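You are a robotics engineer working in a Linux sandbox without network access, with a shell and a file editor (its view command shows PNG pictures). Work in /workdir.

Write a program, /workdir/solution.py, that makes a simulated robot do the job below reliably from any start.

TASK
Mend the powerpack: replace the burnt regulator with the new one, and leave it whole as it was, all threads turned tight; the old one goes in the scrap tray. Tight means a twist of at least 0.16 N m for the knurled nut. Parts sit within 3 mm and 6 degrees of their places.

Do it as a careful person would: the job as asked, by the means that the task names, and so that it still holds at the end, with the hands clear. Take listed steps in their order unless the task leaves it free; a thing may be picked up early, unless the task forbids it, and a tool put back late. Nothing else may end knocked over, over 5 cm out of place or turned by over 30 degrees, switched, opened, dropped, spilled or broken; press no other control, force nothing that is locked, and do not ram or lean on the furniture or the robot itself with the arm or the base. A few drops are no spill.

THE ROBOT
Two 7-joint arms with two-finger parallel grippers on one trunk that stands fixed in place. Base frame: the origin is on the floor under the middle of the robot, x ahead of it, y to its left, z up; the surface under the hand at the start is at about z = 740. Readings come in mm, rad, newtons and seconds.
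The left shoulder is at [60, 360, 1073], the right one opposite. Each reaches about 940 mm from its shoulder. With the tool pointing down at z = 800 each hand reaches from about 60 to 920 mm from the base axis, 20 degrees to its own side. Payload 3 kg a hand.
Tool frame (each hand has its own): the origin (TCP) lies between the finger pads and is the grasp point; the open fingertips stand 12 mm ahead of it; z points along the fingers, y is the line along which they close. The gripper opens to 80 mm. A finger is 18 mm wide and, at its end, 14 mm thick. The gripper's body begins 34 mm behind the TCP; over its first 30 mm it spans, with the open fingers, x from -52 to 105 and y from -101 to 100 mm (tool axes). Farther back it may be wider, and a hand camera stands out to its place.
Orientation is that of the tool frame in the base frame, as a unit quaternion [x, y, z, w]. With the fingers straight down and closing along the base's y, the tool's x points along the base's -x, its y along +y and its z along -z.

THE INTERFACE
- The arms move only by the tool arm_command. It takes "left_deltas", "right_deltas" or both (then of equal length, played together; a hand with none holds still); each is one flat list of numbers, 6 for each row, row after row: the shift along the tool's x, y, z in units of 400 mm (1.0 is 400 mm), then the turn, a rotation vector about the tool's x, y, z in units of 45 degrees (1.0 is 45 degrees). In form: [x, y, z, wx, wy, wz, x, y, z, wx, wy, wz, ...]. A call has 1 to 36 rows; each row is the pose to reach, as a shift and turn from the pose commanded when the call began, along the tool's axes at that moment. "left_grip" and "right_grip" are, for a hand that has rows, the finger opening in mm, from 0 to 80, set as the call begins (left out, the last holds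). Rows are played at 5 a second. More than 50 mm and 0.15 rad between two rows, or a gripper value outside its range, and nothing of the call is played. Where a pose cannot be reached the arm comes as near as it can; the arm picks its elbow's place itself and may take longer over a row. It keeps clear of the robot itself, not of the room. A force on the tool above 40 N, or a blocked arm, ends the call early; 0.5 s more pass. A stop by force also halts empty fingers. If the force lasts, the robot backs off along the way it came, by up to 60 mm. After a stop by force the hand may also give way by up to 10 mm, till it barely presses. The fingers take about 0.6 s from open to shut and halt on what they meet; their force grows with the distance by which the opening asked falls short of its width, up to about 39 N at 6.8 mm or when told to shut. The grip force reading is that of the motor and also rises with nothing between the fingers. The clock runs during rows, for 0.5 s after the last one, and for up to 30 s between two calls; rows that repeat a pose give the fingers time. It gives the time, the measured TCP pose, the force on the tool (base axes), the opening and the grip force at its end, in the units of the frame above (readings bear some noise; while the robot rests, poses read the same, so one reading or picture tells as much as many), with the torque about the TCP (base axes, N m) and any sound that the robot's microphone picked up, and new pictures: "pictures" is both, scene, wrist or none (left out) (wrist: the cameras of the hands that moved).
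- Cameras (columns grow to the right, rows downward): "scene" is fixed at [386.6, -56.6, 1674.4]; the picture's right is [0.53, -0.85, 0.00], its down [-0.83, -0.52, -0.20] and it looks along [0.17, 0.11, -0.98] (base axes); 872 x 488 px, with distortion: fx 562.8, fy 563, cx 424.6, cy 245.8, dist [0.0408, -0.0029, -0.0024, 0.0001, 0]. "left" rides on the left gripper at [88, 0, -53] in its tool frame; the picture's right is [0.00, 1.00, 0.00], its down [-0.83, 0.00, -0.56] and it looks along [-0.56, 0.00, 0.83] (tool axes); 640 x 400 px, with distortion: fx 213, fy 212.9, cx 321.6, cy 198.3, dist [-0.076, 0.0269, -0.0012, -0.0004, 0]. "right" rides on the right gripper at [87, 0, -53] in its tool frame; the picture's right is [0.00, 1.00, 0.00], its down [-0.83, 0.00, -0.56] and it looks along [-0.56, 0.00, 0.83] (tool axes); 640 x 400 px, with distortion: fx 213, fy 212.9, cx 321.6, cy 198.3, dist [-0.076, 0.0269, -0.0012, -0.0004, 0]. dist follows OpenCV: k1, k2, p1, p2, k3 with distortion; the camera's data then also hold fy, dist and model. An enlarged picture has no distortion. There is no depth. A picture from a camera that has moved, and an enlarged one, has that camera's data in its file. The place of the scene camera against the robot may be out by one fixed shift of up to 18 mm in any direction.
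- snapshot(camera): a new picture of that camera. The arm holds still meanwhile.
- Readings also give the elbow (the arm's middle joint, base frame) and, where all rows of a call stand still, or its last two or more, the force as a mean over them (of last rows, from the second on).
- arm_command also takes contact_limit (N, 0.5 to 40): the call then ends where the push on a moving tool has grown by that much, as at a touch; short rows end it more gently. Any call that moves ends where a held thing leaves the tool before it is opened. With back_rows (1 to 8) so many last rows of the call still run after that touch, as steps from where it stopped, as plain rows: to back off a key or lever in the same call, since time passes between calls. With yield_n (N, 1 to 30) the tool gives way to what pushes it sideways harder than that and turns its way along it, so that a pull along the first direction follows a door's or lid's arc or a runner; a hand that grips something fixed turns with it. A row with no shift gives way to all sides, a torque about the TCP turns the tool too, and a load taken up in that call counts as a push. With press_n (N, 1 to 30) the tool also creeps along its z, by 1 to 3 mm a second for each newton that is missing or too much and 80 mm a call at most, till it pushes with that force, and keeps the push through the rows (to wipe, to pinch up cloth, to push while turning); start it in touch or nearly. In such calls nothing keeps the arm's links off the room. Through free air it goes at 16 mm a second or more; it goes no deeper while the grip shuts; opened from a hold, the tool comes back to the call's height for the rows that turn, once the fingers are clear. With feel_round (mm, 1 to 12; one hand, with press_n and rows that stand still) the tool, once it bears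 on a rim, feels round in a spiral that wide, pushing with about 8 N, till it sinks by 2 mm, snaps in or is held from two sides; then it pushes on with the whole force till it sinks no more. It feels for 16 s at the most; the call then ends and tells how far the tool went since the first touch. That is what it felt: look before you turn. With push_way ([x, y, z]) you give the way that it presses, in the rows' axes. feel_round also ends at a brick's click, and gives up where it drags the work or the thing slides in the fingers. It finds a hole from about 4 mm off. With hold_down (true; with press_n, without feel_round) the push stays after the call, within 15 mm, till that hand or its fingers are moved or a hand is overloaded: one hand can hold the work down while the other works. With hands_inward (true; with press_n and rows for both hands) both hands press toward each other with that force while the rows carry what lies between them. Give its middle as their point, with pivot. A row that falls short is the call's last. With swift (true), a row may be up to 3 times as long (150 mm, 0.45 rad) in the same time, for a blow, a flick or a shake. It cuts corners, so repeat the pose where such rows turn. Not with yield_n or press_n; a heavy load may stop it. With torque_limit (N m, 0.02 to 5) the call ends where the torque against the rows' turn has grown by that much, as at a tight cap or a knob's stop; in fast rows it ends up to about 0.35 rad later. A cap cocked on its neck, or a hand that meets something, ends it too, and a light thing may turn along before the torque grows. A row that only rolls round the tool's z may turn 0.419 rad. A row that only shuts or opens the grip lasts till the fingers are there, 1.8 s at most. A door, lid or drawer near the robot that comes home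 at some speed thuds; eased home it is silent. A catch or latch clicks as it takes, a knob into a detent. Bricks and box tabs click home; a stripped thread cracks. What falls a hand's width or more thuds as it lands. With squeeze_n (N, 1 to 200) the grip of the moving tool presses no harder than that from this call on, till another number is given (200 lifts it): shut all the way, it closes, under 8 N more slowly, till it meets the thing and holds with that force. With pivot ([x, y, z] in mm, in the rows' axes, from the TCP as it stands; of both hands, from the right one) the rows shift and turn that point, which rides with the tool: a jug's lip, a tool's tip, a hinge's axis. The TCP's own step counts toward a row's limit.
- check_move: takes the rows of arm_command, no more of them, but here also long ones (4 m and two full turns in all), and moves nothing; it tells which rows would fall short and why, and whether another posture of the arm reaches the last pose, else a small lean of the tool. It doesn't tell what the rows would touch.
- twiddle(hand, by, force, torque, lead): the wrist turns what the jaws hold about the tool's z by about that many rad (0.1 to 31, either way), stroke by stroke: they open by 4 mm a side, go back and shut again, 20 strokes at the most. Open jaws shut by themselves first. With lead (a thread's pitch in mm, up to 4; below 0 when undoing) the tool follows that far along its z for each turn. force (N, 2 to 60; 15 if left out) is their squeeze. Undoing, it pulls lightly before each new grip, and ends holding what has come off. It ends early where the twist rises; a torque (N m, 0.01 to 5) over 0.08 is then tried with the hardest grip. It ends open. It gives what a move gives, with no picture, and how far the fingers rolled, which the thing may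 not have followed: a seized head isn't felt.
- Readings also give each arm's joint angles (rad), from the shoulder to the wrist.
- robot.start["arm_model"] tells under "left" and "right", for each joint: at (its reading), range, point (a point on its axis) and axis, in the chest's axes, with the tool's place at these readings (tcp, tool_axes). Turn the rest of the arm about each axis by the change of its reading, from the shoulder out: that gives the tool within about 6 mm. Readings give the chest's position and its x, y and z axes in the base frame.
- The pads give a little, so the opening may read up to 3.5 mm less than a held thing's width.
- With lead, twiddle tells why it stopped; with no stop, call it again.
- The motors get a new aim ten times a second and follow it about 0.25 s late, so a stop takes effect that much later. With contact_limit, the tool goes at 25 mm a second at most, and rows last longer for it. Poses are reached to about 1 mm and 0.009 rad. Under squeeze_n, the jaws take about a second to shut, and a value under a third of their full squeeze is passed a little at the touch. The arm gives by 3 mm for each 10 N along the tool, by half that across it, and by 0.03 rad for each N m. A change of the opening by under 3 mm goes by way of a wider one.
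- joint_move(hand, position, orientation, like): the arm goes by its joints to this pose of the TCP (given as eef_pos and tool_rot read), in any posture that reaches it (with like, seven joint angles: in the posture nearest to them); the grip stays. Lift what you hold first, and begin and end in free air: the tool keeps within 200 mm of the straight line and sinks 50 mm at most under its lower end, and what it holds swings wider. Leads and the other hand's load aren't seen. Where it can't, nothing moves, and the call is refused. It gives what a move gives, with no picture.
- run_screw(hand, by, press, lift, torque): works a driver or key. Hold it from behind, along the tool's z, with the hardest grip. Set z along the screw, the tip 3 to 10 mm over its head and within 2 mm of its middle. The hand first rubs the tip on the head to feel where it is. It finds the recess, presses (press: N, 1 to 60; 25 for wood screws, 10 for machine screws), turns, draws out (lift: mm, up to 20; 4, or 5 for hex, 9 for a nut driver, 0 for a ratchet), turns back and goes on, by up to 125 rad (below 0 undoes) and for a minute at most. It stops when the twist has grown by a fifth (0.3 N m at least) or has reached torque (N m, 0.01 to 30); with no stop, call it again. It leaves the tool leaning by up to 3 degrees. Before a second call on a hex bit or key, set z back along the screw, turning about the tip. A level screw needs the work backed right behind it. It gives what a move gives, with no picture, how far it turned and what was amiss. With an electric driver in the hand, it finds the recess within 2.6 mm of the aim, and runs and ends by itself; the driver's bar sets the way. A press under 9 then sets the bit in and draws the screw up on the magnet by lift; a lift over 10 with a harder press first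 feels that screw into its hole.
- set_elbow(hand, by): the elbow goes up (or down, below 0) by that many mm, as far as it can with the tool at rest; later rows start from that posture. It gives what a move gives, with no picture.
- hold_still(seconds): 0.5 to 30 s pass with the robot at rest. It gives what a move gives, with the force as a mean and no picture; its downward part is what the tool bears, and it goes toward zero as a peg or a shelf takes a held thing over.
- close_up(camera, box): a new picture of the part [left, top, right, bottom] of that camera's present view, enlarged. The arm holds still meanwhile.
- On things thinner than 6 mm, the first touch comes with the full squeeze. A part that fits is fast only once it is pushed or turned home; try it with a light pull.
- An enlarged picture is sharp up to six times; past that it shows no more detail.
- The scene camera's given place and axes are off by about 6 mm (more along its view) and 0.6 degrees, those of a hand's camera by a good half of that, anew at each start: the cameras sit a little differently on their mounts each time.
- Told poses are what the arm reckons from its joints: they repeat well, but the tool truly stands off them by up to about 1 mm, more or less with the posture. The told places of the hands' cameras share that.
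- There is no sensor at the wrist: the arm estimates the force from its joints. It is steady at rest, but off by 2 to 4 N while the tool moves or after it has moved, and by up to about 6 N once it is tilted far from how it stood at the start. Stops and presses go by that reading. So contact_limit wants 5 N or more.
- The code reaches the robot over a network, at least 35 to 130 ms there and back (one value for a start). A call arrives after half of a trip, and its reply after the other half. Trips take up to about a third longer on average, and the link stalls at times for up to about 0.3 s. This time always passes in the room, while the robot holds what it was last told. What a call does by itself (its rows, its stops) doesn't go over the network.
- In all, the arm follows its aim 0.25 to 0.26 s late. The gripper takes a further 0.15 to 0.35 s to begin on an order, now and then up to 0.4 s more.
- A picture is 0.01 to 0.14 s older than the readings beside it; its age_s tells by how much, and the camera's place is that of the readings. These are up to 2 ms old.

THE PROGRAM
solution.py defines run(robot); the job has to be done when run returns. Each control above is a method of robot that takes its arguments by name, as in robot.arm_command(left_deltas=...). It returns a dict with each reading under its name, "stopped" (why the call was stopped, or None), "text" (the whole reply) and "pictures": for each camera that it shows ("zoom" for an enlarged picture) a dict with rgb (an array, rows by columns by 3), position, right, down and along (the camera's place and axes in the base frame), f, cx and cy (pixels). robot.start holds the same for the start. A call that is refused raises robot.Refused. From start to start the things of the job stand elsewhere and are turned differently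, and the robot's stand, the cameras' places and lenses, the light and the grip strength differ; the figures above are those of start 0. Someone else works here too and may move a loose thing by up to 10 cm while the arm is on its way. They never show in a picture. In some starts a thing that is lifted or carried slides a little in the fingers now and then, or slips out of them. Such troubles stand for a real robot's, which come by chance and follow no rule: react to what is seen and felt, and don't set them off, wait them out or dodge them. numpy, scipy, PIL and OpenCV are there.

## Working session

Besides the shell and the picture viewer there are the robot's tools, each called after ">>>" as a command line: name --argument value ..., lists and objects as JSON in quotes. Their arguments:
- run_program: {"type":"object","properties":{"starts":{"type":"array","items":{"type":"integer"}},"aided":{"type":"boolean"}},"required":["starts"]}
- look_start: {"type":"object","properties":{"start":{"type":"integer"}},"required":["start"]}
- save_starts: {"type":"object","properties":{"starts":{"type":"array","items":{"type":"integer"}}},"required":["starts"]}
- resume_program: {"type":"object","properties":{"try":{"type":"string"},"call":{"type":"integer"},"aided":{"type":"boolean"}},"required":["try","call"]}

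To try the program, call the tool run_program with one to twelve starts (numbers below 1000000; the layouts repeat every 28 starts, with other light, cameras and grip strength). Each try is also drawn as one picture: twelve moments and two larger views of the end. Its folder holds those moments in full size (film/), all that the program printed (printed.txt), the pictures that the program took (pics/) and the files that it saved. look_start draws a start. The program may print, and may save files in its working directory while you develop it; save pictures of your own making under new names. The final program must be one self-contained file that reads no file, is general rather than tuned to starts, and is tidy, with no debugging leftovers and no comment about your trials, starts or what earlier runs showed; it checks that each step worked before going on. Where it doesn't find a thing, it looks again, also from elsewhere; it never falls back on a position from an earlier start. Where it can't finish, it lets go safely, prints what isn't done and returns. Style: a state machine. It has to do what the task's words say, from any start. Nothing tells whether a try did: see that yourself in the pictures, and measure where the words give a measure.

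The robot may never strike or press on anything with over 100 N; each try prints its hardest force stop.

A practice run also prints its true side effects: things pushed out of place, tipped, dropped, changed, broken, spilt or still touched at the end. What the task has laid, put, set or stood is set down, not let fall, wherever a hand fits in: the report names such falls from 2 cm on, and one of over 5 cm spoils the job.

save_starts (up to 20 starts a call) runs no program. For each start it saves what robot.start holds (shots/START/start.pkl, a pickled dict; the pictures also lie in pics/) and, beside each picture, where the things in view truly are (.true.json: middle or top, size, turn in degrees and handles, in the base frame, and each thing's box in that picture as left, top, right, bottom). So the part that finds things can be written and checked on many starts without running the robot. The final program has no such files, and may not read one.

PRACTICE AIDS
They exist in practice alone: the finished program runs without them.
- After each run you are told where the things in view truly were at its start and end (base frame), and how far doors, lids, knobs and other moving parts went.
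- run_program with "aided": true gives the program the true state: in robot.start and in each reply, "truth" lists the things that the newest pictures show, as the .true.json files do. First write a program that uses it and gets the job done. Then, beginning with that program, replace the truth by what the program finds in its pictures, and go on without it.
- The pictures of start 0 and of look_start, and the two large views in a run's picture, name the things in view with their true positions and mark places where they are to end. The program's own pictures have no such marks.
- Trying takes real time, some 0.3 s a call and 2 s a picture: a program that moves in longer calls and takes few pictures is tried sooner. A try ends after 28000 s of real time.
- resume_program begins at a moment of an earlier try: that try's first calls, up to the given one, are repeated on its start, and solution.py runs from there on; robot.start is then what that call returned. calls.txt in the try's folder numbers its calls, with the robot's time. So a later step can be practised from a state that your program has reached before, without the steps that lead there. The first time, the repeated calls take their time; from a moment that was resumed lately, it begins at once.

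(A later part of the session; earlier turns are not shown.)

>>> run_program --starts '[0,1,2,3,5,7,9,10,13,15,22,25]' --aided true

```text
start 0: the program ran to its end; ended at 593 s after 575 calls; force stops 0; side effects: ps scrap was pushed out of place; picture: runs/022_start0/film.png
truly, at the start (base frame, mm): powerpack base middle [741.0, -23.0, 776.0], turned -160.0 degrees; new regulator middle [471.0, 40.0, 748.0], turned -61.0 degrees; powerpack cover middle [741.0, -23.0, 785.0], turned -160.0 degrees; knurled nut middle [755.0, -18.0, 812.0], turned -160.0 degrees; scrap top [639.0, 126.0, 744.0], turned -7.0 degrees; scrap tray middle [639.0, 126.0, 752.0], turned -7.0 degrees
truly, at the end (base frame, mm): powerpack base middle [742.0, -23.0, 776.0], turned -160.0 degrees; new regulator middle [699.0, -39.0, 769.0], turned -160.0 degrees; heat sink middle [686.0, 39.0, 755.0], turned 111.0 degrees; powerpack cover middle [708.0, -60.0, 802.0], turned -177.0 degrees; knurled nut middle [642.0, -250.0, 747.0], turned -118.0 degrees; burnt regulator middle [637.0, 66.0, 752.0], turned -157.0 degrees; scrap top [656.0, 46.0, 744.0], turned 20.0 degrees; scrap tray middle [656.0, 46.0, 752.0], turned 20.0 degrees
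FELL knurled tilt 180 z [805.0, 820.0]
LOST knurled nut the knurled nut is nowhere to be seen
FELL burnt r tilt 0 z [761.0, 777.0]
FELL burnt r tilt 0 z [744.0, 760.0]
FELL burnt r tilt 0 z [744.0, 760.0]
FELL new reg tilt 0 z [740.0, 756.0]
FELL new reg tilt 0 z [761.0, 777.0]
FELL new reg tilt 0 z [761.0, 777.0]
FELL heat si tilt 0 z [744.0, 766.0]
FELL heat si tilt 0 z [744.0, 766.0]
FELL heat si tilt 0 z [744.0, 766.0]
FELL cover tilt 0 z [740.0, 806.0]
FELL cover tilt 20 z [740.0, 865.0]
LOST cover the cover is nowhere to be seen

start 1: the program crashed; ended at 494 s after 445 calls; force stops 0; side effects: ps burnt was dropped, not set down; picture: runs/022_start1/film.png
truly, at the start (base frame, mm): powerpack base middle [638.0, -39.0, 776.0], turned -177.0 degrees; new regulator middle [394.0, 18.0, 748.0], turned -143.0 degrees; powerpack cover middle [638.0, -39.0, 785.0], turned -177.0 degrees; knurled nut middle [652.0, -38.0, 812.0], turned -177.0 degrees; scrap top [503.0, 105.0, 744.0], turned -131.0 degrees; scrap tray middle [503.0, 105.0, 752.0], turned -131.0 degrees
truly, at the end (base frame, mm): powerpack base middle [638.0, -39.0, 776.0], turned -177.0 degrees; new regulator middle [503.0, -102.0, 748.0], turned -177.0 degrees; heat sink middle [520.0, -56.0, 751.0], turned 151.0 degrees; powerpack cover middle [769.0, 159.0, 773.0], turned 128.0 degrees; knurled nut middle [447.0, 28.0, 747.0], turned 6.0 degrees; burnt regulator middle [503.0, 107.0, 752.0], turned -132.0 degrees; scrap top [503.0, 105.0, 744.0], turned -131.0 degrees; scrap tray middle [503.0, 105.0, 752.0], turned -131.0 degrees
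FELL knurled tilt 0 z [740.0, 755.0]
FELL knurled tilt 0 z [740.0, 755.0]
FELL knurled tilt 0 z [740.0, 755.0]
FELL knurled tilt 0 z [740.0, 755.0]
FELL burnt r tilt 0 z [761.0, 777.0]
FELL burnt r tilt 0 z [744.0, 760.0]
FELL burnt r tilt 0 z [744.0, 760.0]
FELL new reg tilt 180 z [740.0, 756.0]
LOST new regulator the new regulator is nowhere to be seen
FELL heat si tilt 0 z [740.0, 762.0]
FELL heat si tilt 0 z [740.0, 762.0]
FELL heat si tilt 0 z [740.0, 762.0]
Traceback (most recent call last):
  File "solution.py", line 1829, in run
    _drops(job, scene.cover, scene.seat_spots, 2)
    ~~~~~~^^^^^^^^^^^^^^^^^^^^^^^^^^^^^^^^^^^^^^^
  File "solution.py", line 1794, in _drops
    job.travel(arm, job.hover(arm, goal @ inverse(arm.held)))
    ~~~~~~~~~~^^^^^^^^^^^^^^^^^^^^^^^^^^^^^^^^^^^^^^^^^^^^^^^
  File "solution.py", line 1179, in travel
    self.fly(arm, goal, grip)
    ~~~~~~~~^^^^^^^^^^^^^^^^^
  File "solution.py", line 1167, in fly
    self.must(arm, arm.play(poses[1:], grip), "on its way")
                   ~~~~~~~~^^^^^^^^^^^^^^^^^
  File "solution.py", line 1773, in _play2
    _play(self, poses[k:k + 4], round(self.gap + 3.6), free, **o)
    ~~~~~^^^^^^^^^^^^^^^^^^^^^^^^^^^^^^^^^^^^^^^^^^^^^^^^^^^^^^^^
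  File "solution.py", line 724, in play
    self.reading = self.robot.arm_command(**options)
                   ~~~~~~~~~~~~~~~~~~~~~~^^^^^^^^^^^
  File "solution.py", line 1683, in call
    try: r = getattr(s._r, name)(**kw)
             ~~~~~~~~~~~~~~~~~~~^^^^^^
Refused: row 1 steps farther than a row can; nothing moved

start 2: the program ran to its end; ended at 238 s after 239 calls; force stops 0; side effects: none; picture: runs/022_start2/film.png
truly, at the start (base frame, mm): powerpack base middle [715.0, -18.0, 776.0], turned -141.0 degrees; new regulator middle [542.0, -29.0, 748.0], turned -128.0 degrees; powerpack cover middle [715.0, -18.0, 785.0], turned -141.0 degrees; knurled nut middle [726.0, -9.0, 812.0], turned -141.0 degrees; scrap top [859.0, 124.0, 744.0], turned -135.0 degrees; scrap tray middle [859.0, 124.0, 752.0], turned -135.0 degrees
truly, at the end (base frame, mm): powerpack base middle [715.0, -18.0, 776.0], turned -141.0 degrees; new regulator middle [542.0, -29.0, 748.0], turned -128.0 degrees; powerpack cover middle [715.0, -18.0, 785.0], turned -141.0 degrees; knurled nut middle [720.0, -37.0, 817.0], turned -103.0 degrees; scrap top [859.0, 124.0, 744.0], turned -135.0 degrees; scrap tray middle [859.0, 124.0, 752.0], turned -135.0 degrees
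FELL knurled tilt 0 z [740.0, 755.0]
FELL knurled tilt 90 z [736.0, 768.0]
FELL knurled tilt 90 z [801.0, 833.0]
FELL knurled tilt 90 z [801.0, 833.0]
END no hand can move the knurled nut from where it lies

start 3: the program ran to its end; ended at 550 s after 523 calls; force stops 0; side effects: ps burnt was dropped, not set down; picture: runs/022_start3/film.png
truly, at the start (base frame, mm): powerpack base middle [521.0, -556.0, 776.0], turned -171.0 degrees; new regulator middle [329.0, -490.0, 748.0], turned 130.0 degrees; powerpack cover middle [521.0, -556.0, 785.0], turned -171.0 degrees; knurled nut middle [535.0, -554.0, 812.0], turned -171.0 degrees; scrap top [527.0, -393.0, 744.0], turned -33.0 degrees; scrap tray middle [527.0, -393.0, 752.0], turned -33.0 degrees
truly, at the end (base frame, mm): powerpack base middle [520.0, -557.0, 776.0], turned -171.0 degrees; new regulator middle [474.0, -564.0, 769.0], turned -171.0 degrees; heat sink middle [485.0, -648.0, 751.0], turned -171.0 degrees; powerpack cover middle [541.0, -503.0, 796.0], turned -173.0 degrees; knurled nut middle [690.0, -495.0, 747.0], turned 100.0 degrees; burnt regulator middle [503.0, -469.0, 748.0], turned -168.0 degrees; scrap top [531.0, -386.0, 744.0], turned -30.0 degrees; scrap tray middle [531.0, -386.0, 752.0], turned -30.0 degrees
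FELL knurled tilt 0 z [740.0, 755.0]
FELL knurled tilt 0 z [811.0, 826.0]
FELL knurled tilt 0 z [811.0, 826.0]
FELL knurled tilt 0 z [740.0, 755.0]
FELL burnt r tilt 0 z [740.0, 756.0]
FELL burnt r tilt 0 z [740.0, 756.0]
FELL burnt r tilt 0 z [740.0, 756.0]
FELL new reg tilt 0 z [740.0, 756.0]
FELL new reg tilt 13 z [775.0, 804.0]
FELL new reg tilt 0 z [761.0, 777.0]
FELL heat si tilt 0 z [740.0, 762.0]
FELL heat si tilt 0 z [777.0, 799.0]
FELL heat si tilt 180 z [740.0, 762.0]
LOST heat sink the left arm stopped on its way: out of reach
FELL cover tilt 56 z [740.0, 852.0]
LOST cover the left arm stopped on its way: out of reach

start 5: the program ran to its end; ended at 538 s after 573 calls; force stops 0; side effects: none; picture: runs/022_start5/film.png
truly, at the start (base frame, mm): powerpack base middle [729.0, -59.0, 776.0], turned -150.0 degrees; new regulator middle [596.0, -151.0, 748.0], turned -89.0 degrees; powerpack cover middle [729.0, -59.0, 785.0], turned -150.0 degrees; knurled nut middle [741.0, -52.0, 812.0], turned -150.0 degrees; scrap top [859.0, 124.0, 744.0], turned -135.0 degrees
truly, at the end (base frame, mm): powerpack base middle [729.0, -59.0, 776.0], turned -150.0 degrees; new regulator middle [735.0, -181.0, 748.0], turned 121.0 degrees; heat sink middle [600.0, -82.0, 751.0], turned -129.0 degrees; powerpack cover middle [727.0, -54.0, 794.0], turned -151.0 degrees; knurled nut middle [627.0, -243.0, 747.0], turned -92.0 degrees; burnt regulator middle [853.0, 110.0, 752.0], turned 179.0 degrees; scrap top [860.0, 126.0, 744.0], turned -135.0 degrees; scrap tray middle [860.0, 126.0, 752.0], turned -135.0 degrees
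FELL knurled tilt 0 z [740.0, 755.0]
FELL knurled tilt 0 z [740.0, 755.0]
FELL knurled tilt 0 z [811.0, 826.0]
FELL knurled tilt 0 z [811.0, 826.0]
FELL burnt r tilt 0 z [740.0, 756.0]
FELL burnt r tilt 0 z [740.0, 756.0]
FELL burnt r tilt 0 z [744.0, 760.0]
FELL new reg tilt 0 z [740.0, 756.0]
FELL new reg tilt 0 z [761.0, 777.0]
FELL new reg tilt 20 z [740.0, 776.0]
FELL heat si tilt 180 z [740.0, 762.0]
LOST heat sink the heat sink is nowhere to be seen
FELL cover tilt 5 z [755.0, 833.0]
FELL cover tilt 3 z [756.0, 832.0]

start 7: the program ran to its end; ended at 521 s after 542 calls; force stops 0; side effects: none; picture: runs/022_start7/film.png
truly, at the start (base frame, mm): powerpack base middle [571.0, 15.0, 776.0], turned -122.0 degrees; new regulator middle [654.0, -96.0, 748.0], turned 14.0 degrees; powerpack cover middle [571.0, 15.0, 785.0], turned -122.0 degrees; knurled nut middle [578.0, 27.0, 812.0], turned -122.0 degrees; scrap top [753.0, 230.0, 744.0], turned -135.0 degrees; scrap tray middle [753.0, 230.0, 752.0], turned -135.0 degrees
truly, at the end (base frame, mm): powerpack base middle [571.0, 15.0, 776.0], turned -121.0 degrees; heat sink middle [466.0, -64.0, 751.0], turned -87.0 degrees; powerpack cover middle [567.0, 9.0, 793.0], turned -125.0 degrees; knurled nut middle [578.0, 80.0, 825.0], turned 120.0 degrees; burnt regulator middle [617.0, -59.0, 748.0], turned -58.0 degrees; scrap top [753.0, 230.0, 744.0], turned -135.0 degrees; scrap tray middle [753.0, 230.0, 752.0], turned -135.0 degrees
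FELL knurled tilt 0 z [740.0, 755.0]
FELL knurled tilt 180 z [805.0, 820.0]
FELL knurled tilt 180 z [805.0, 820.0]
FELL knurled tilt 180 z [805.0, 820.0]
FELL burnt r tilt 0 z [761.0, 777.0]
FELL burnt r tilt 20 z [740.0, 776.0]
FELL burnt r tilt 0 z [740.0, 756.0]
FELL new reg tilt 0 z [740.0, 756.0]
FELL new reg tilt 0 z [740.0, 756.0]
FELL new reg tilt 0 z [796.0, 812.0]
FELL heat si tilt 0 z [740.0, 762.0]
FELL heat si tilt 0 z [740.0, 762.0]
FELL heat si tilt 180 z [740.0, 762.0]
LOST heat sink the heat sink is nowhere to be seen
FELL cover tilt 5 z [752.0, 834.0]
FELL cover tilt 5 z [752.0, 834.0]

start 9: the program ran to its end; ended at 525 s after 469 calls; force stops 0; side effects: ps burnt was dropped, not set down; picture: runs/022_start9/film.png
truly, at the start (base frame, mm): powerpack base middle [483.0, -459.0, 776.0], turned 139.0 degrees; new regulator middle [402.0, -331.0, 748.0], turned -24.0 degrees; powerpack cover middle [483.0, -459.0, 785.0], turned 139.0 degrees; knurled nut middle [494.0, -469.0, 812.0], turned 139.0 degrees; scrap top [745.0, -420.0, 744.0], turned 180.0 degrees
truly, at the end (base frame, mm): powerpack base middle [483.0, -458.0, 776.0], turned 138.0 degrees; new regulator middle [304.0, -268.0, 748.0], turned -2.0 degrees; heat sink middle [450.0, -425.0, 792.0], turned 138.0 degrees; powerpack cover middle [572.0, -278.0, 770.0], turned 172.0 degrees; knurled nut middle [399.0, -603.0, 747.0], turned 169.0 degrees; burnt regulator middle [481.0, -348.0, 748.0], turned -32.0 degrees; scrap top [745.0, -420.0, 744.0], turned 180.0 degrees
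FELL knurled tilt 0 z [811.0, 826.0]
FELL knurled tilt 0 z [740.0, 755.0]
FELL knurled tilt 0 z [740.0, 755.0]
FELL knurled tilt 0 z [740.0, 755.0]
FELL burnt r tilt 180 z [740.0, 756.0]
LOST burnt regulator the burnt regulator was not where it had been seen
FELL new reg tilt 180 z [740.0, 756.0]
LOST new regulator the left arm stopped on its way: out of reach
FELL heat si tilt 0 z [740.0, 762.0]
FELL heat si tilt 0 z [761.0, 783.0]
FELL heat si tilt 18 z [776.0, 809.0]
FELL cover tilt 173 z [727.0, 813.0]
LOST cover the left arm stopped on its way: out of reach

start 10: the program crashed; ended at 424 s after 360 calls; force stops 0; side effects: none; picture: runs/022_start10/film.png
truly, at the start (base frame, mm): powerpack base middle [666.0, -50.0, 776.0], turned -78.0 degrees; new regulator middle [586.0, -196.0, 748.0], turned 132.0 degrees; powerpack cover middle [666.0, -49.0, 785.0], turned -78.0 degrees; knurled nut middle [663.0, -36.0, 812.0], turned -78.0 degrees; scrap top [824.0, 159.0, 744.0], turned -135.0 degrees; scrap tray middle [824.0, 159.0, 752.0], turned -135.0 degrees
truly, at the end (base frame, mm): powerpack base middle [665.0, -50.0, 776.0], turned -78.0 degrees; new regulator middle [597.0, -183.0, 748.0], turned 149.0 degrees; heat sink middle [658.0, 140.0, 751.0], turned -48.0 degrees; powerpack cover middle [489.0, -55.0, 773.0], turned -138.0 degrees; knurled nut middle [696.0, 201.0, 747.0], turned 100.0 degrees; burnt regulator middle [674.0, -94.0, 769.0], turned -78.0 degrees; scrap top [824.0, 159.0, 744.0], turned -135.0 degrees; scrap tray middle [824.0, 159.0, 752.0], turned -135.0 degrees
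FELL knurled tilt 0 z [740.0, 755.0]
FELL knurled tilt 0 z [740.0, 755.0]
FELL knurled tilt 0 z [740.0, 755.0]
FELL knurled tilt 0 z [740.0, 755.0]
FELL burnt r tilt 0 z [761.0, 777.0]
FELL burnt r tilt 0 z [761.0, 777.0]
FELL burnt r tilt 0 z [761.0, 777.0]
FELL new reg tilt 0 z [740.0, 756.0]
FELL new reg tilt 0 z [740.0, 756.0]
Traceback (most recent call last):
  File "solution.py", line 1827, in run
    _drops(job, scene.new, scene.seat_spots, 3)
    ~~~~~~^^^^^^^^^^^^^^^^^^^^^^^^^^^^^^^^^^^^^
  File "solution.py", line 1794, in _drops
    job.travel(arm, job.hover(arm, goal @ inverse(arm.held)))
    ~~~~~~~~~~^^^^^^^^^^^^^^^^^^^^^^^^^^^^^^^^^^^^^^^^^^^^^^^
  File "solution.py", line 1179, in travel
    self.fly(arm, goal, grip)
    ~~~~~~~~^^^^^^^^^^^^^^^^^
  File "solution.py", line 1167, in fly
    self.must(arm, arm.play(poses[1:], grip), "on its way")
                   ~~~~~~~~^^^^^^^^^^^^^^^^^
  File "solution.py", line 1773, in _play2
    _play(self, poses[k:k + 4], round(self.gap + 3.6), free, **o)
    ~~~~~^^^^^^^^^^^^^^^^^^^^^^^^^^^^^^^^^^^^^^^^^^^^^^^^^^^^^^^^
  File "solution.py", line 724, in play
    self.reading = self.robot.arm_command(**options)
                   ~~~~~~~~~~~~~~~~~~~~~~^^^^^^^^^^^
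  File "solution.py", line 1683, in call
    try: r = getattr(s._r, name)(**kw)
             ~~~~~~~~~~~~~~~~~~~^^^^^^
Refused: row 1 steps farther than a row can; nothing moved

start 13: the program ran to its end; ended at 232 s after 176 calls; force stops 0; side effects: ps base on the floor; ps burnt on the floor; ps sink on the floor; ps cover on the floor; picture: runs/022_start13/film.png
truly, at the start (base frame, mm): powerpack base middle [629.0, -95.0, 776.0], turned -95.0 degrees; new regulator middle [475.0, 11.0, 748.0], turned 175.0 degrees; powerpack cover middle [629.0, -95.0, 785.0], turned -95.0 degrees; knurled nut middle [630.0, -81.0, 812.0], turned -95.0 degrees; scrap top [737.0, 113.0, 744.0], turned -3.0 degrees; scrap tray middle [737.0, 113.0, 752.0], turned -3.0 degrees
truly, at the end (base frame, mm): powerpack base middle [324.0, -412.0, 44.0], turned 175.0 degrees; new regulator middle [475.0, 11.0, 748.0], turned 175.0 degrees; powerpack cover middle [323.0, -423.0, 44.0], turned 175.0 degrees; scrap top [737.0, 113.0, 744.0], turned -3.0 degrees; scrap tray middle [737.0, 113.0, 752.0], turned -3.0 degrees
FELL knurled tilt 0 z [811.0, 826.0]
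FELL knurled tilt 0 z [809.0, 824.0]
LOST knurled nut the right arm stopped lowering the knurled nut: stopped in row 7 (right hand): the force on the tool changed by as much as was asked; the commanded pose now lies on the row's line, as far along as the tool got
END the left arm stopped on its way: stopped in row 1 (right hand): the held thing left the tool; the commanded pose is now the measured one

start 15: the program ran to its end; ended at 226 s after 202 calls; force stops 0; side effects: none; picture: runs/022_start15/film.png
truly, at the start (base frame, mm): powerpack base middle [703.0, -92.0, 776.0], turned -150.0 degrees; new regulator middle [608.0, -14.0, 748.0], turned -167.0 degrees; powerpack cover middle [703.0, -92.0, 785.0], turned -150.0 degrees; knurled nut middle [715.0, -85.0, 812.0], turned -150.0 degrees; scrap top [824.0, 159.0, 744.0], turned -135.0 degrees; scrap tray middle [824.0, 159.0, 752.0], turned -135.0 degrees
truly, at the end (base frame, mm): powerpack base middle [659.0, 56.0, 784.0], turned -150.0 degrees; new regulator middle [601.0, -24.0, 748.0], turned -168.0 degrees; powerpack cover middle [661.0, 56.0, 793.0], turned -150.0 degrees; knurled nut middle [675.0, 65.0, 823.0], turned 136.0 degrees; scrap top [824.0, 159.0, 744.0], turned -135.0 degrees; scrap tray middle [824.0, 159.0, 752.0], turned -135.0 degrees
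FELL knurled tilt 0 z [811.0, 826.0]
FELL knurled tilt 0 z [811.0, 826.0]
FELL knurled tilt 0 z [809.0, 824.0]
LOST knurled nut the right arm stopped lowering the knurled nut: stopped in row 7 (right hand): the force on the tool changed by as much as was asked; the commanded pose now lies on the row's line, as far along as the tool got
END the cover was not where it had been seen

start 22: the program ran to its end; ended at 506 s after 464 calls; force stops 0; side effects: none; picture: runs/022_start22/film.png
truly, at the start (base frame, mm): powerpack base middle [625.0, -77.0, 776.0], turned -99.0 degrees; new regulator middle [625.0, -261.0, 748.0], turned 144.0 degrees; powerpack cover middle [625.0, -77.0, 785.0], turned -99.0 degrees; knurled nut middle [627.0, -63.0, 812.0], turned -99.0 degrees; scrap top [764.0, 83.0, 744.0], turned -120.0 degrees; scrap tray middle [764.0, 83.0, 752.0], turned -120.0 degrees
truly, at the end (base frame, mm): powerpack base middle [625.0, -77.0, 776.0], turned -99.0 degrees; new regulator middle [656.0, -223.0, 748.0], turned 145.0 degrees; heat sink middle [651.0, 56.0, 751.0], turned -10.0 degrees; powerpack cover middle [625.0, -77.0, 785.0], turned -99.0 degrees; knurled nut middle [556.0, -142.0, 747.0], turned -120.0 degrees; burnt regulator middle [767.0, 116.0, 752.0], turned 31.0 degrees; scrap top [768.0, 89.0, 744.0], turned -121.0 degrees; scrap tray middle [768.0, 89.0, 752.0], turned -121.0 degrees
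FELL knurled tilt 144 z [802.0, 834.0]
FELL knurled tilt 144 z [802.0, 834.0]
FELL knurled tilt 144 z [802.0, 834.0]
FELL knurled tilt 180 z [740.0, 755.0]
FELL burnt r tilt 0 z [744.0, 760.0]
FELL burnt r tilt 0 z [744.0, 760.0]
FELL burnt r tilt 0 z [744.0, 760.0]
FELL new reg tilt 0 z [740.0, 756.0]
FELL new reg tilt 0 z [740.0, 756.0]
FELL new reg tilt 0 z [740.0, 756.0]
FELL heat si tilt 180 z [740.0, 762.0]
LOST heat sink the heat sink is nowhere to be seen
FELL cover tilt 0 z [752.0, 818.0]
FELL cover tilt 0 z [752.0, 818.0]

start 25: the program ran to its end; ended at 203 s after 179 calls; force stops 0; side effects: none; picture: runs/022_start25/film.png
truly, at the start (base frame, mm): powerpack base middle [663.0, 24.0, 776.0], turned -102.0 degrees; new regulator middle [449.0, -106.0, 748.0], turned -93.0 degrees; powerpack cover middle [663.0, 24.0, 785.0], turned -102.0 degrees; knurled nut middle [666.0, 37.0, 812.0], turned -102.0 degrees; scrap top [753.0, 230.0, 744.0], turned -135.0 degrees; scrap tray middle [753.0, 230.0, 752.0], turned -135.0 degrees
truly, at the end (base frame, mm): powerpack base middle [663.0, 24.0, 776.0], turned -102.0 degrees; new regulator middle [449.0, -106.0, 748.0], turned -93.0 degrees; powerpack cover middle [663.0, 24.0, 785.0], turned -102.0 degrees; knurled nut middle [649.0, 16.0, 816.0], turned -160.0 degrees; scrap top [753.0, 230.0, 744.0], turned -135.0 degrees; scrap tray middle [753.0, 230.0, 752.0], turned -135.0 degrees
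FELL knurled tilt 48 z [798.0, 833.0]
FELL knurled tilt 48 z [798.0, 833.0]
FELL knurled tilt 48 z [798.0, 833.0]
FELL knurled tilt 48 z [798.0, 833.0]
END no hand can move the knurled nut from where it lies
```

```bash
cd /workdir && ls dev dev/src && wc -l dev/src/*.py && cat dev/src/10_geometry.py dev/src/20_edges.py
```

```text
dev:
audit.py
ba.py
ba1.pkl
ba2.py
ba3.py
base.py
build.py
cal1.py
col.py
colstat.py
drops.py
hook.py
kin_test.py
m1.py
m2.py
mont.py
mounts.pkl
plan_all.py
plan_test.py
rect.py
showld.py
sol.py
src
sum.py
t.py
t2.py
tab.py

dev/src:
10_geometry.py
20_edges.py
25_things.py
30_view.py
35_find.py
40_arm.py
50_plan.py
60_crew.py
70_job.py
  123 dev/src/10_geometry.py
   72 dev/src/20_edges.py
  126 dev/src/25_things.py
  179 dev/src/30_view.py
   94 dev/src/35_find.py
  196 dev/src/40_arm.py
  320 dev/src/50_plan.py
  284 dev/src/60_crew.py
  265 dev/src/70_job.py
 1659 total
"""Mend the powerpack: swap its burnt regulator for the new one.

A state machine undoes the nut, lays cover and heat sink aside, moves the burnt
regulator to the scrap tray, seats the new one and builds the pack up again.
Every thing is found with the cameras right before it is handled, and every
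step is checked before the next one begins.

Lengths are in mm, angles in rad, and a pose is a 4 x 4 matrix.
"""
import math
from dataclasses import dataclass, replace
from enum import Enum
from functools import cached_property, lru_cache
from itertools import product

import cv2
import numpy as np
from scipy.spatial.transform import Rotation

DEG = math.pi / 180
UP = np.array([0.0, 0.0, 1.0])
TABLE_Z = 740.0


class Setback(Exception):
    """A step did not work; its state is entered anew."""


# ---------------------------------------------------------------- geometry

def make_pose(place=(0, 0, 0), turn=(0, 0, 0)):
    """The pose with this place and this rotation vector."""
    pose = np.eye(4)
    pose[:3, :3] = cv2.Rodrigues(np.array(turn, float))[0]
    pose[:3, 3] = place
    return pose


def flat_pose(x, y, z, yaw=0.0):
    return make_pose((x, y, z), (0, 0, yaw))


def tool_down(place, yaw):
    """A tool pose with the fingers straight down and its x along the heading yaw."""
    return flat_pose(*place, yaw) @ np.diag([1.0, -1.0, -1.0, 1.0])


def inverse(pose):
    back = np.eye(4)
    back[:3, :3] = pose[:3, :3].T
    back[:3, 3] = -pose[:3, :3].T @ pose[:3, 3]
    return back


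def carry(pose, points):
    """Points given in the pose's frame, in the frame that the pose is given in."""
    return np.asarray(points, float) @ pose[:3, :3].T + pose[:3, 3]


def shifted(pose, by):
    moved = pose.copy()
    moved[:3, 3] += by
    return moved


def at_height(pose, z):
    return shifted(pose, UP * (z - pose[2, 3]))


def spun(pose, angle):
    """The pose turned about the vertical through its own origin."""
    turned = flat_pose(0, 0, 0, angle) @ pose
    turned[:3, 3] = pose[:3, 3]
    return turned


def turn_of(pose):
    return Rotation.from_matrix(pose[:3, :3]).as_rotvec()


def offset(start, end):
    """Shift and rotation vector from one pose to another, in the first one's axes."""
    step = inverse(start) @ end
    return np.r_[step[:3, 3], turn_of(step)]


def yaw_of(pose):
    return math.atan2(pose[1, 0], pose[0, 0])


def tilt_of(pose):
    return math.acos(min(1.0, abs(pose[2, 2])))


def levelled(pose, z):
    return flat_pose(pose[0, 3], pose[1, 3], z, yaw_of(pose))


def wrap(angle):
    return (angle + math.pi) % (2 * math.pi) - math.pi


def apart(one, other):
    """The level distance between two poses."""
    return float(np.linalg.norm(one[:2, 3] - other[:2, 3]))


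def heading(angle):
    return np.array([math.cos(angle), math.sin(angle), 0.0])


def box_points(xs, ys, zs):
    return np.stack(np.meshgrid(xs, ys, zs, indexing="ij"), -1).reshape(-1, 3).astype(float)


def level_grid(xs, ys):
    """Points at height zero, in rows along x and columns along y."""
    return box_points(xs, ys, [0]).reshape(len(xs), len(ys), 3)


def spaced(half, step):
    """Even steps from -half to half, none longer than step."""
    return np.linspace(-half, half, math.ceil(2 * half / step) + 1)


# ---------------------------------------------------------------- edge models

# Weights on red, green and blue that tell the inside of an edge from its outside.
LIGHTER = np.array([1.0, 1.0, 1.0]) / 3
DARKER = -LIGHTER
REDDER = np.array([1.0, -1.0, 0.0])
GREENER = np.array([-0.5, 1.0, -0.5])
BLUER = np.array([-0.5, -0.5, 1.0])
MORE_RED = np.array([1.0, 0.0, 0.0])
MORE_BLUE = np.array([0.0, 0.0, 1.0])

# When an edge shows: always, or as the wall below or above it faces the camera or not.
ALWAYS, FACING, AVERTED = 0, 1, -1


@dataclass
class Edges:
    """Points on a thing's edges, each with its direction, outward side and contrast."""
    at: np.ndarray
    along: np.ndarray
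    out: np.ndarray
    tint: np.ndarray
    shows: np.ndarray
    signed: np.ndarray      # False where the contrast may go either way

    def __add__(self, other):
        return Edges(*(np.concatenate(pair) for pair in zip(vars(self).values(),
                                                            vars(other).values())))

    def moved(self, pose):
        turn = pose[:3, :3].T
        return replace(self, at=carry(pose, self.at), along=self.along @ turn, out=self.out @ turn)

    def either_way(self):
        return replace(self, signed=np.zeros_like(self.signed))


def edges_at(at, out, tint, shows=ALWAYS, along=None):
    at = np.array(at, float)
    out = np.broadcast_to(np.array(out, float), at.shape)
    along = np.cross(UP, out) if along is None else np.broadcast_to(along, at.shape)
    count = len(at)
    return Edges(at, along, out, np.tile(tint, (count, 1)), np.full(count, shows), np.ones(count, bool))


def line(start, end, out, tint, count, shows=ALWAYS):
    way = np.subtract(end, start, dtype=float)
    return edges_at(np.linspace(start, end, count), out, tint, shows, way / np.linalg.norm(way))


def circle(x, y, z, radius, tint, count, shows=ALWAYS):
    out = np.array([heading(2 * math.pi * (k + 0.5) / count) for k in range(count)])
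    return edges_at(out * radius + (x, y, z), out, tint, shows)


def rectangle(x, y, z, length, width, tint, counts, corner=1.0, shows=ALWAYS):
    """The four sides of a level rectangle, short of its corners."""
    a, b = length / 2, width / 2
    sides = []
    for side in (-1, 1):
        for along in np.linspace(corner - a, a - corner, counts[0] + 2)[1:-1]:
            sides.append(((x + along, y + side * b, z), (0, side, 0)))
        for across in np.linspace(corner - b, b - corner, counts[1] + 2)[1:-1]:
            sides.append(((x + side * a, y + across, z), (side, 0, 0)))
    return edges_at([at for at, _ in sides], [out for _, out in sides], tint, shows)


def joined(edges):
    edges = list(edges)
    return sum(edges[1:], edges[0])
```

```bash
cd /workdir && cat dev/src/25_things.py dev/src/30_view.py
```

```text
# ---------------------------------------------------------------- the things

# Colours, as lowest and highest logs of red/green, blue/green and green, less the table's.
GREEN = (-0.12, -0.12, -1.2), (0.11, 0.12, 0.7)
BEIGE = (0.24, -0.25, -0.5), (0.46, 0.0, 0.7)
WHITE = (0.12, 0.0, -0.2), (0.42, 0.35, 0.9)
BLUE = (-0.7, 0.3, -1.2), (0.12, 1.0, 0.4)
RED = (0.8, -0.3, -2.0), (2.2, 0.4, 0.2)
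BLACK = (0.12, -0.1, -2.5), (0.38, 0.3, -0.4)
GREY = (0.1, 0.0, -1.4), (0.36, 0.25, 0.6)
BROWN = (0.33, -0.15, -1.6), (0.7, 0.12, -0.2)
SOOTY = (0.25, -0.15, -1.8), (0.7, 0.2, 0.1)
YELLOW = (0.35, -1.0, -0.9), (0.75, -0.4, 0.5)
ORANGE = (0.38, -0.45, -1.1), (0.7, -0.15, 0.2)

PITCH = 1.0         # of the nut's thread, in mm a turn
THREAD_TURNS = 6    # from where the nut takes the thread to where it bears on the cover


@dataclass
class Patch:
    """A level rectangle of one colour or, with a border, a band round it of any other."""
    colour: tuple
    centre: tuple
    size: tuple
    border: float = 0.0

    def kernel(self, yaw, cell):
        reach = int((math.hypot(*self.centre[:2]) + math.hypot(*self.size) / 2 + self.border) / cell) + 1
        steps = np.arange(-reach, reach + 1) * cell
        local = carry(flat_pose(0, 0, 0, -yaw), level_grid(steps, steps))[..., :2] - self.centre[:2]
        beyond = np.max(np.abs(local) - np.divide(self.size, 2), -1)
        cells = (beyond > 0) & (beyond <= self.border) if self.border else beyond <= 0
        return (cells / cells.sum()).astype(np.float32)


@dataclass(eq=False)
class Thing:
    """What a thing looks like, in a frame at the middle of its foot, and where it is."""
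    name: str
    size: tuple
    edges: Edges
    patches: list
    blocks: list = None        # (x, y, length, width, top) of the room that it takes up
    handle: tuple = None       # (x, z) of the grasp point, and length and width there
    seat: tuple = None         # its place in the frame of the base
    entry: float = 0.0         # how far over its seat it meets what guides it
    twofold: bool = False      # its outline is the same after half a turn
    round: bool = False
    pose: np.ndarray = None
    seated: bool = False
    lost: bool = True          # it has to be sought
    fallen: bool = False       # it may lie askew, or on top of something

    def __post_init__(self):
        self.blocks = self.blocks or [(0, 0, *self.size)]

    def corners(self, margin=0.0):
        length, width, height = self.size
        a, b = length / 2 + margin, width / 2 + margin
        return box_points((-a, a), (-b, b), (0, height))

    def underside(self):
        length, width, _ = self.size
        return box_points(spaced(length / 2, 12), spaced(width / 2, 12), [0])


def make_base():
    edges = (rectangle(35.5, 0, 17.7, 79, 70.1, MORE_RED, (12, 10))
             + rectangle(-47.9, 0, 56.3, 16.1, 40, MORE_BLUE, (4, 8))
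             + circle(5, 22, 41.85, 4.8, LIGHTER, 12) + circle(5, -22, 41.85, 4.8, LIGHTER, 12)
             + rectangle(0, 0, 11.6, 163.6, 87.6, DARKER, (12, 6), 8, AVERTED))
    patches = [Patch(WHITE, (-48, 0, 56), (14, 36)), Patch(YELLOW, (-48, 0, 56), (24, 66)),
               Patch(ORANGE, (36, 0, 18), (78, 70)),
               Patch(GREEN, (0, 0, 12), (0, 0), 40)]
    blocks = [(0, 0, 164, 88, 18), (-48, 0, 48, 72, 57), (5, 0, 13, 57, 42), (-14, 0, 10, 10, 72),
              (46, 0, 42, 6, 45)]
    return Thing("powerpack base", (164, 88, 72), edges, patches, blocks)


def make_cover():
    edges = (joined(rectangle(47.35 + 6 * k, 0, 65.7, 2.4, 29.8, DARKER, (1, 5), 0.4) for k in range(-3, 4))
             + rectangle(-56.05, 0, 52.7, 38.1, 30.1, MORE_BLUE, (8, 6))
             + rectangle(0, 0, 52.6, 163.55, 87.55, MORE_RED, (12, 8), 8, AVERTED))
    patches = [Patch(BEIGE, (20, 0, 53), (116, 80)), Patch(WHITE, (-56, 0, 53), (34, 26)),
               Patch(BEIGE, (-56, 30, 53), (44, 22)), Patch(BEIGE, (-56, -30, 53), (44, 22)),
               Patch(BEIGE, (0, 0, 53), (168, 92), 12)]
    return Thing("cover", (164, 88, 66), edges, patches, [(0, 0, 164, 88, 52.7), (47, 0, 50, 40, 66)],
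                 handle=(47, 66.8, 50, 40), seat=(0, 0, 12), entry=11)


def make_nut():
    edges = (circle(0, 0, 15, 11.17, DARKER, 36, AVERTED).either_way() + circle(0, 0, 15, 2.9, DARKER, 12)
             + circle(0, 0, 4.2, 11.3, DARKER, 36, FACING))
    patches = [Patch(BLACK, (0, 0, 10), (18, 18)), Patch(GREY, (0, 0, 10), (36, 36), 9)]
    return Thing("knurled nut", (23, 23, 15), edges, patches, handle=(0, 14.4, 23, 23),
                 seat=(-13.85, 0, 64.7), entry=7.3, round=True)


def make_sink():
    edges = (joined(rectangle(0, y, 22, 51.8, 1.9, LIGHTER, (6, 1), 0.5) for y in (-18, -12, -6.2, 6.2, 12, 18))
             + circle(18, 0, 5.1, 3.6, DARKER, 10) + circle(-18, 0, 5.1, 2.4, DARKER, 8))
    patches = [Patch(GREY, (0, 0, 13), (50, 36)), Patch(GREY, (0, 0, 13), (60, 46), 12)]
    return Thing("heat sink", (52, 38, 22), edges, patches, handle=(0, 20, 52, 38),
                 seat=(45.7, 0, 37), entry=8, twofold=True)


def make_regulator(name, colour, label_colour, label_tint, hole_tint, outline_tint):
    edges = (rectangle(0, 0, 16, 25.1, 26.1, label_tint, (8, 8), 2)
             + circle(18, 0, 16, 3.55, hole_tint, 12) + circle(-18, 0, 16, 2.36, hole_tint, 10)
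             + rectangle(0, 0, 16, 52, 34, outline_tint, (8, 5), 3, AVERTED))
    patches = [Patch(colour, (x, 0, 16), (12, 30)) for x in (-19, 19)]
    patches += [Patch(label_colour, (0, 0, 16), (20, 20)), Patch(colour, (0, 0, 12), (58, 40), 12)]
    return Thing(name, (52, 34, 16), edges, patches, handle=(0, 18, 52, 34),
                 seat=(45.7, 0, 21), entry=24, twofold=True)


def make_tray():
    edges = (rectangle(0, 0, 24, 130, 100, REDDER, (12, 10), 10, AVERTED)
             + rectangle(0, 0, 1, 126, 97, REDDER, (12, 10), 10, FACING))
    patches = [Patch(RED, (0, 0, 24), (128, 98)), Patch(RED, (0, 0, 1), (124, 94)),
               Patch(RED, (0, 0, 13), (134, 104), 15)]
    blocks = [(x, 0, 4, 100, 25) for x in (-63, 63)] + [(0, y, 130, 4, 25) for y in (-48, 48)]
    return Thing("scrap tray", (130, 100, 25), edges, patches, blocks + [(0, 0, 130, 100, 4)], twofold=True)


# ---------------------------------------------------------------- pictures

def camera_pose(picture):
    """The camera's told pose, with the picture's right, down and depth as its axes."""
    pose = np.eye(4)
    axes = np.column_stack([picture["right"], picture["down"], picture["along"]])
    pose[:3, :3] = Rotation.from_matrix(axes).as_matrix()
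    pose[:3, 3] = picture["position"]
    return pose


def lookup(image, pixels):
    """The image's values at any array of pixel places."""
    flat = pixels.reshape(-1, 2).astype(np.float32)
    grid = np.pad(flat, ((0, -len(flat) % 512), (0, 0))).reshape(-1, 512, 2)
    values = cv2.remap(image, grid, None, cv2.INTER_LINEAR, borderMode=cv2.BORDER_REPLICATE)
    values = values.reshape((-1,) + image.shape[2:])[:len(flat)]
    return values.reshape(pixels.shape[:-1] + image.shape[2:])


class Lens:
    """Maps points in a camera's axes to its pixels."""

    def __init__(self, picture):
        self.focal = np.array([picture["f"], picture.get("fy", picture["f"])], float)
        self.centre = np.array([picture["cx"], picture["cy"]], float)
        self.dist = np.array(picture.get("dist", np.zeros(5)), float)
        self.size = np.array(picture["rgb"].shape[1::-1])

    def pixels(self, points):
        """Points behind the camera or far to its side land outside the picture."""
        depth = np.maximum(points[..., 2], 1e-3)
        x, y = np.clip(points[..., 0] / depth, -3, 3), np.clip(points[..., 1] / depth, -3, 3)
        k1, k2, p1, p2, k3 = self.dist
        r2 = x * x + y * y
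        gain = 1 + r2 * (k1 + r2 * (k2 + r2 * k3))
        bent = np.stack([x * gain + 2 * p1 * x * y + p2 * (r2 + 2 * x * x),
                         y * gain + 2 * p2 * x * y + p1 * (r2 + 2 * y * y)], -1)
        return np.where(points[..., 2:] > 5, bent * self.focal + self.centre, -1e3)


@dataclass
class Fit:
    """A pose that was matched to a picture."""
    pose: np.ndarray
    matched: int
    shown: int

    @property
    def share(self):
        return self.matched / max(self.shown, 1)


class View:
    """One picture with its camera's pose, and a mask of what the hand leaves in sight."""

    def __init__(self, picture, pose, tool=None):
        self.lens = Lens(picture)
        self.pose, self.tool = pose, tool
        self.rgb = cv2.GaussianBlur(picture["rgb"].astype(np.float32), (0, 0), 0.7)
        self.open = np.zeros(self.rgb.shape[:2], np.uint8)
        self.open[2:-2, 2:-2] = 1

    def pixels(self, points):
        return self.lens.pixels(carry(inverse(self.pose), points))

    def in_sight(self, pixels):
        column, row = np.moveaxis(np.clip(pixels, 0, self.lens.size - 1).round().astype(int), -1, 0)
        return self.open[row, column] > 0

    def hide(self, points):
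        """Mask the outline of a convex body."""
        outline = cv2.convexHull(self.pixels(points).round().astype(np.int32))
        cv2.fillConvexPoly(self.open, outline, 0)

    @cached_property
    def colours(self):
        """Each pixel's colour against the table's, which cancels the light and the camera's cast."""
        red, green, blue = np.moveaxis(np.log(self.rgb + 8), -1, 0)
        colours = np.dstack([red - green, blue - green, green])
        greenish = (red + blue - 2 * green < -0.27) & (red - green < -0.05) & (blue - green < 0.05)
        return colours - np.median(colours[greenish] if greenish.any() else colours.reshape(-1, 3), 0)

    def likeness(self, colour, points, unseen=0.0):
        """How far each point shows the colour, from 0 to 1."""
        pixels = self.pixels(points)
        shows = lookup(cv2.inRange(self.colours, *colour), pixels) / np.float32(255)
        return np.where(self.in_sight(pixels), shows, np.float32(unseen))

    def find_edges(self, edges, pose, reach):
        """Seek each edge within reach (mm) of where the pose puts it.

        Gives the edges that should show, the picture's normal to each, its
        pixels per mm, the pixel where it was found, and whether it was.
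        """
        edges = edges.moved(pose)
        at, along, out = edges.at, edges.along, edges.out
        towards = self.pose[:3, 3] - at
        distance = np.linalg.norm(towards, axis=1)
        facing = np.sum(out * towards, 1) / distance
        pixel = self.pixels(at)
        tangent = self.pixels(at + 0.2 * along) - pixel
        tangent /= np.linalg.norm(tangent, axis=1, keepdims=True) + 1e-9
        normal = tangent[:, ::-1] * (1, -1)
        scale = np.sum((self.pixels(at + 0.2 * out) - pixel) * normal, 1) / 0.2
        normal *= np.sign(scale)[:, None]
        shown = np.flatnonzero(self.in_sight(pixel) & (np.abs(scale) > 0.05)
                               & ((edges.shows == ALWAYS) | (edges.shows * facing > 0.05)))
        pixel, tangent, normal = pixel[shown], tangent[shown], normal[shown]
        scale = np.abs(scale[shown])
        if not len(shown):
            return shown, normal, scale, pixel, np.zeros(0, bool)
        limit = np.maximum(reach * scale, 1.5)
        count = int(2 * limit.max()) + 4
        steps = np.arange(-count, count + 1) * 0.5
        probe = pixel[:, None] + steps[None, :, None] * normal[:, None]
        colours = sum(lookup(self.rgb, probe + side * tangent[:, None]) for side in (-1.2, 0, 1.2)) / 3
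        profile = np.einsum("nsc,nc->ns", colours, edges.tint[shown])
        drop = (profile[:, :-4] - profile[:, 4:]) / (colours.mean((1, 2))[:, None] + 30)
        drop, steps = np.where(edges.signed[shown, None], drop, np.abs(drop)), steps[2:-2]
        middle = drop[:, 1:-1]
        peak = (middle >= drop[:, :-2]) & (middle > drop[:, 2:]) & (np.abs(steps[1:-1]) <= limit[:, None])
        nearness = 1 - 0.5 * (steps[1:-1] / limit[:, None]) ** 2
        best = np.argmax(np.where(peak, middle * nearness, -1), 1) + 1
        rows = np.arange(len(shown))
        before, top, after = (drop[rows, best + k] for k in (-1, 0, 1))
        fraction = np.clip(0.5 * (before - after) / np.minimum(before - 2 * top + after, -1e-6), -1, 1)
        found = pixel + (steps[best] + 0.5 * fraction)[:, None] * normal
        return shown, normal, scale, found, peak[rows, best - 1] & (top > 0.025)

    def fit(self, edges, start, slack, reaches=(2.5, 2.0, 1.5, 1.0, 0.7, 0.5), prior=None):
        """Match edges to the picture; slack is how far each of the six freedoms may stray."""
        pose, prior = start, start if prior is None else prior
        nudges = np.array([0.05] * 3 + [0.001] * 3)
        nudged = [make_pose(step[:3], step[3:]) for step in np.diag(nudges)]
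        for reach in reaches:
            shown, normal, scale, found, good = self.find_edges(edges, pose, reach)
            if good.sum() < 8:
                return Fit(pose, 0, len(shown))
            at, normal, scale, found = edges.at[shown[good]], normal[good], scale[good], found[good]
            here = self.pixels(carry(pose, at))
            miss = np.sum((found - here) * normal, 1)
            slope = np.column_stack([np.sum((self.pixels(carry(pose @ nudge, at)) - here) * normal, 1)
                                     for nudge in nudged]) / nudges
            noise = np.maximum(0.3 * reach * scale, 0.5)
            pull = 1 / np.square(slack)
            step = np.zeros(6)
            for _ in range(4):
                weight = 1 / noise ** 2 / (1 + ((miss - slope @ step) / noise) ** 2) ** 2
                step = np.linalg.solve(slope.T @ (slope * weight[:, None]) + np.diag(pull),
                                       slope.T @ (miss * weight) + pull * offset(pose, prior))
            pose = pose @ make_pose(step[:3], step[3:])
        matched = np.abs(miss - slope @ step) < np.maximum(0.3 * scale, 0.7)
        return Fit(pose, int(matched.sum()), len(shown))

    def contrast(self, edges, poses, step):
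        """For each pose, how well the picture's contrasts agree with the edges."""
        seen_from = np.array([inverse(self.pose) @ pose for pose in poses])
        towards = inverse(seen_from[len(poses) // 2])[:3, 3] - edges.at
        shown = (edges.shows == ALWAYS) | (edges.shows * np.sum(edges.out * towards, 1) > 0)
        colours, sight = [], True
        for side in (-step, step):
            points = (edges.at + side * edges.out)[shown]
            pixels = self.lens.pixels(points @ seen_from[:, :3, :3].transpose(0, 2, 1)
                                      + seen_from[:, None, :3, 3])
            colours.append(lookup(self.rgb, pixels))
            sight = sight & self.in_sight(pixels)
        inner, outer = colours
        drop = np.einsum("pnc,nc->pn", inner - outer, edges.tint[shown]) / ((inner + outer).mean(2) / 2 + 30)
        return np.sum(np.clip(np.where(edges.signed[shown], drop, np.abs(drop)), -0.15, 0.25) * sight, 1)

    def best_fit(self, edges, expected, starts, slack, step=1.0):
        """The best match among fits from the expected pose and the most promising of many others."""
        order = np.argsort(-self.contrast(edges, starts, step))[:4]
        fits = [self.fit(edges, start, slack, prior=expected) for start in [expected, *(starts[k] for k in order)]]
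        most = max(fit.matched for fit in fits)
        return next(fit for fit in fits if fit.matched >= 0.97 * most)
```

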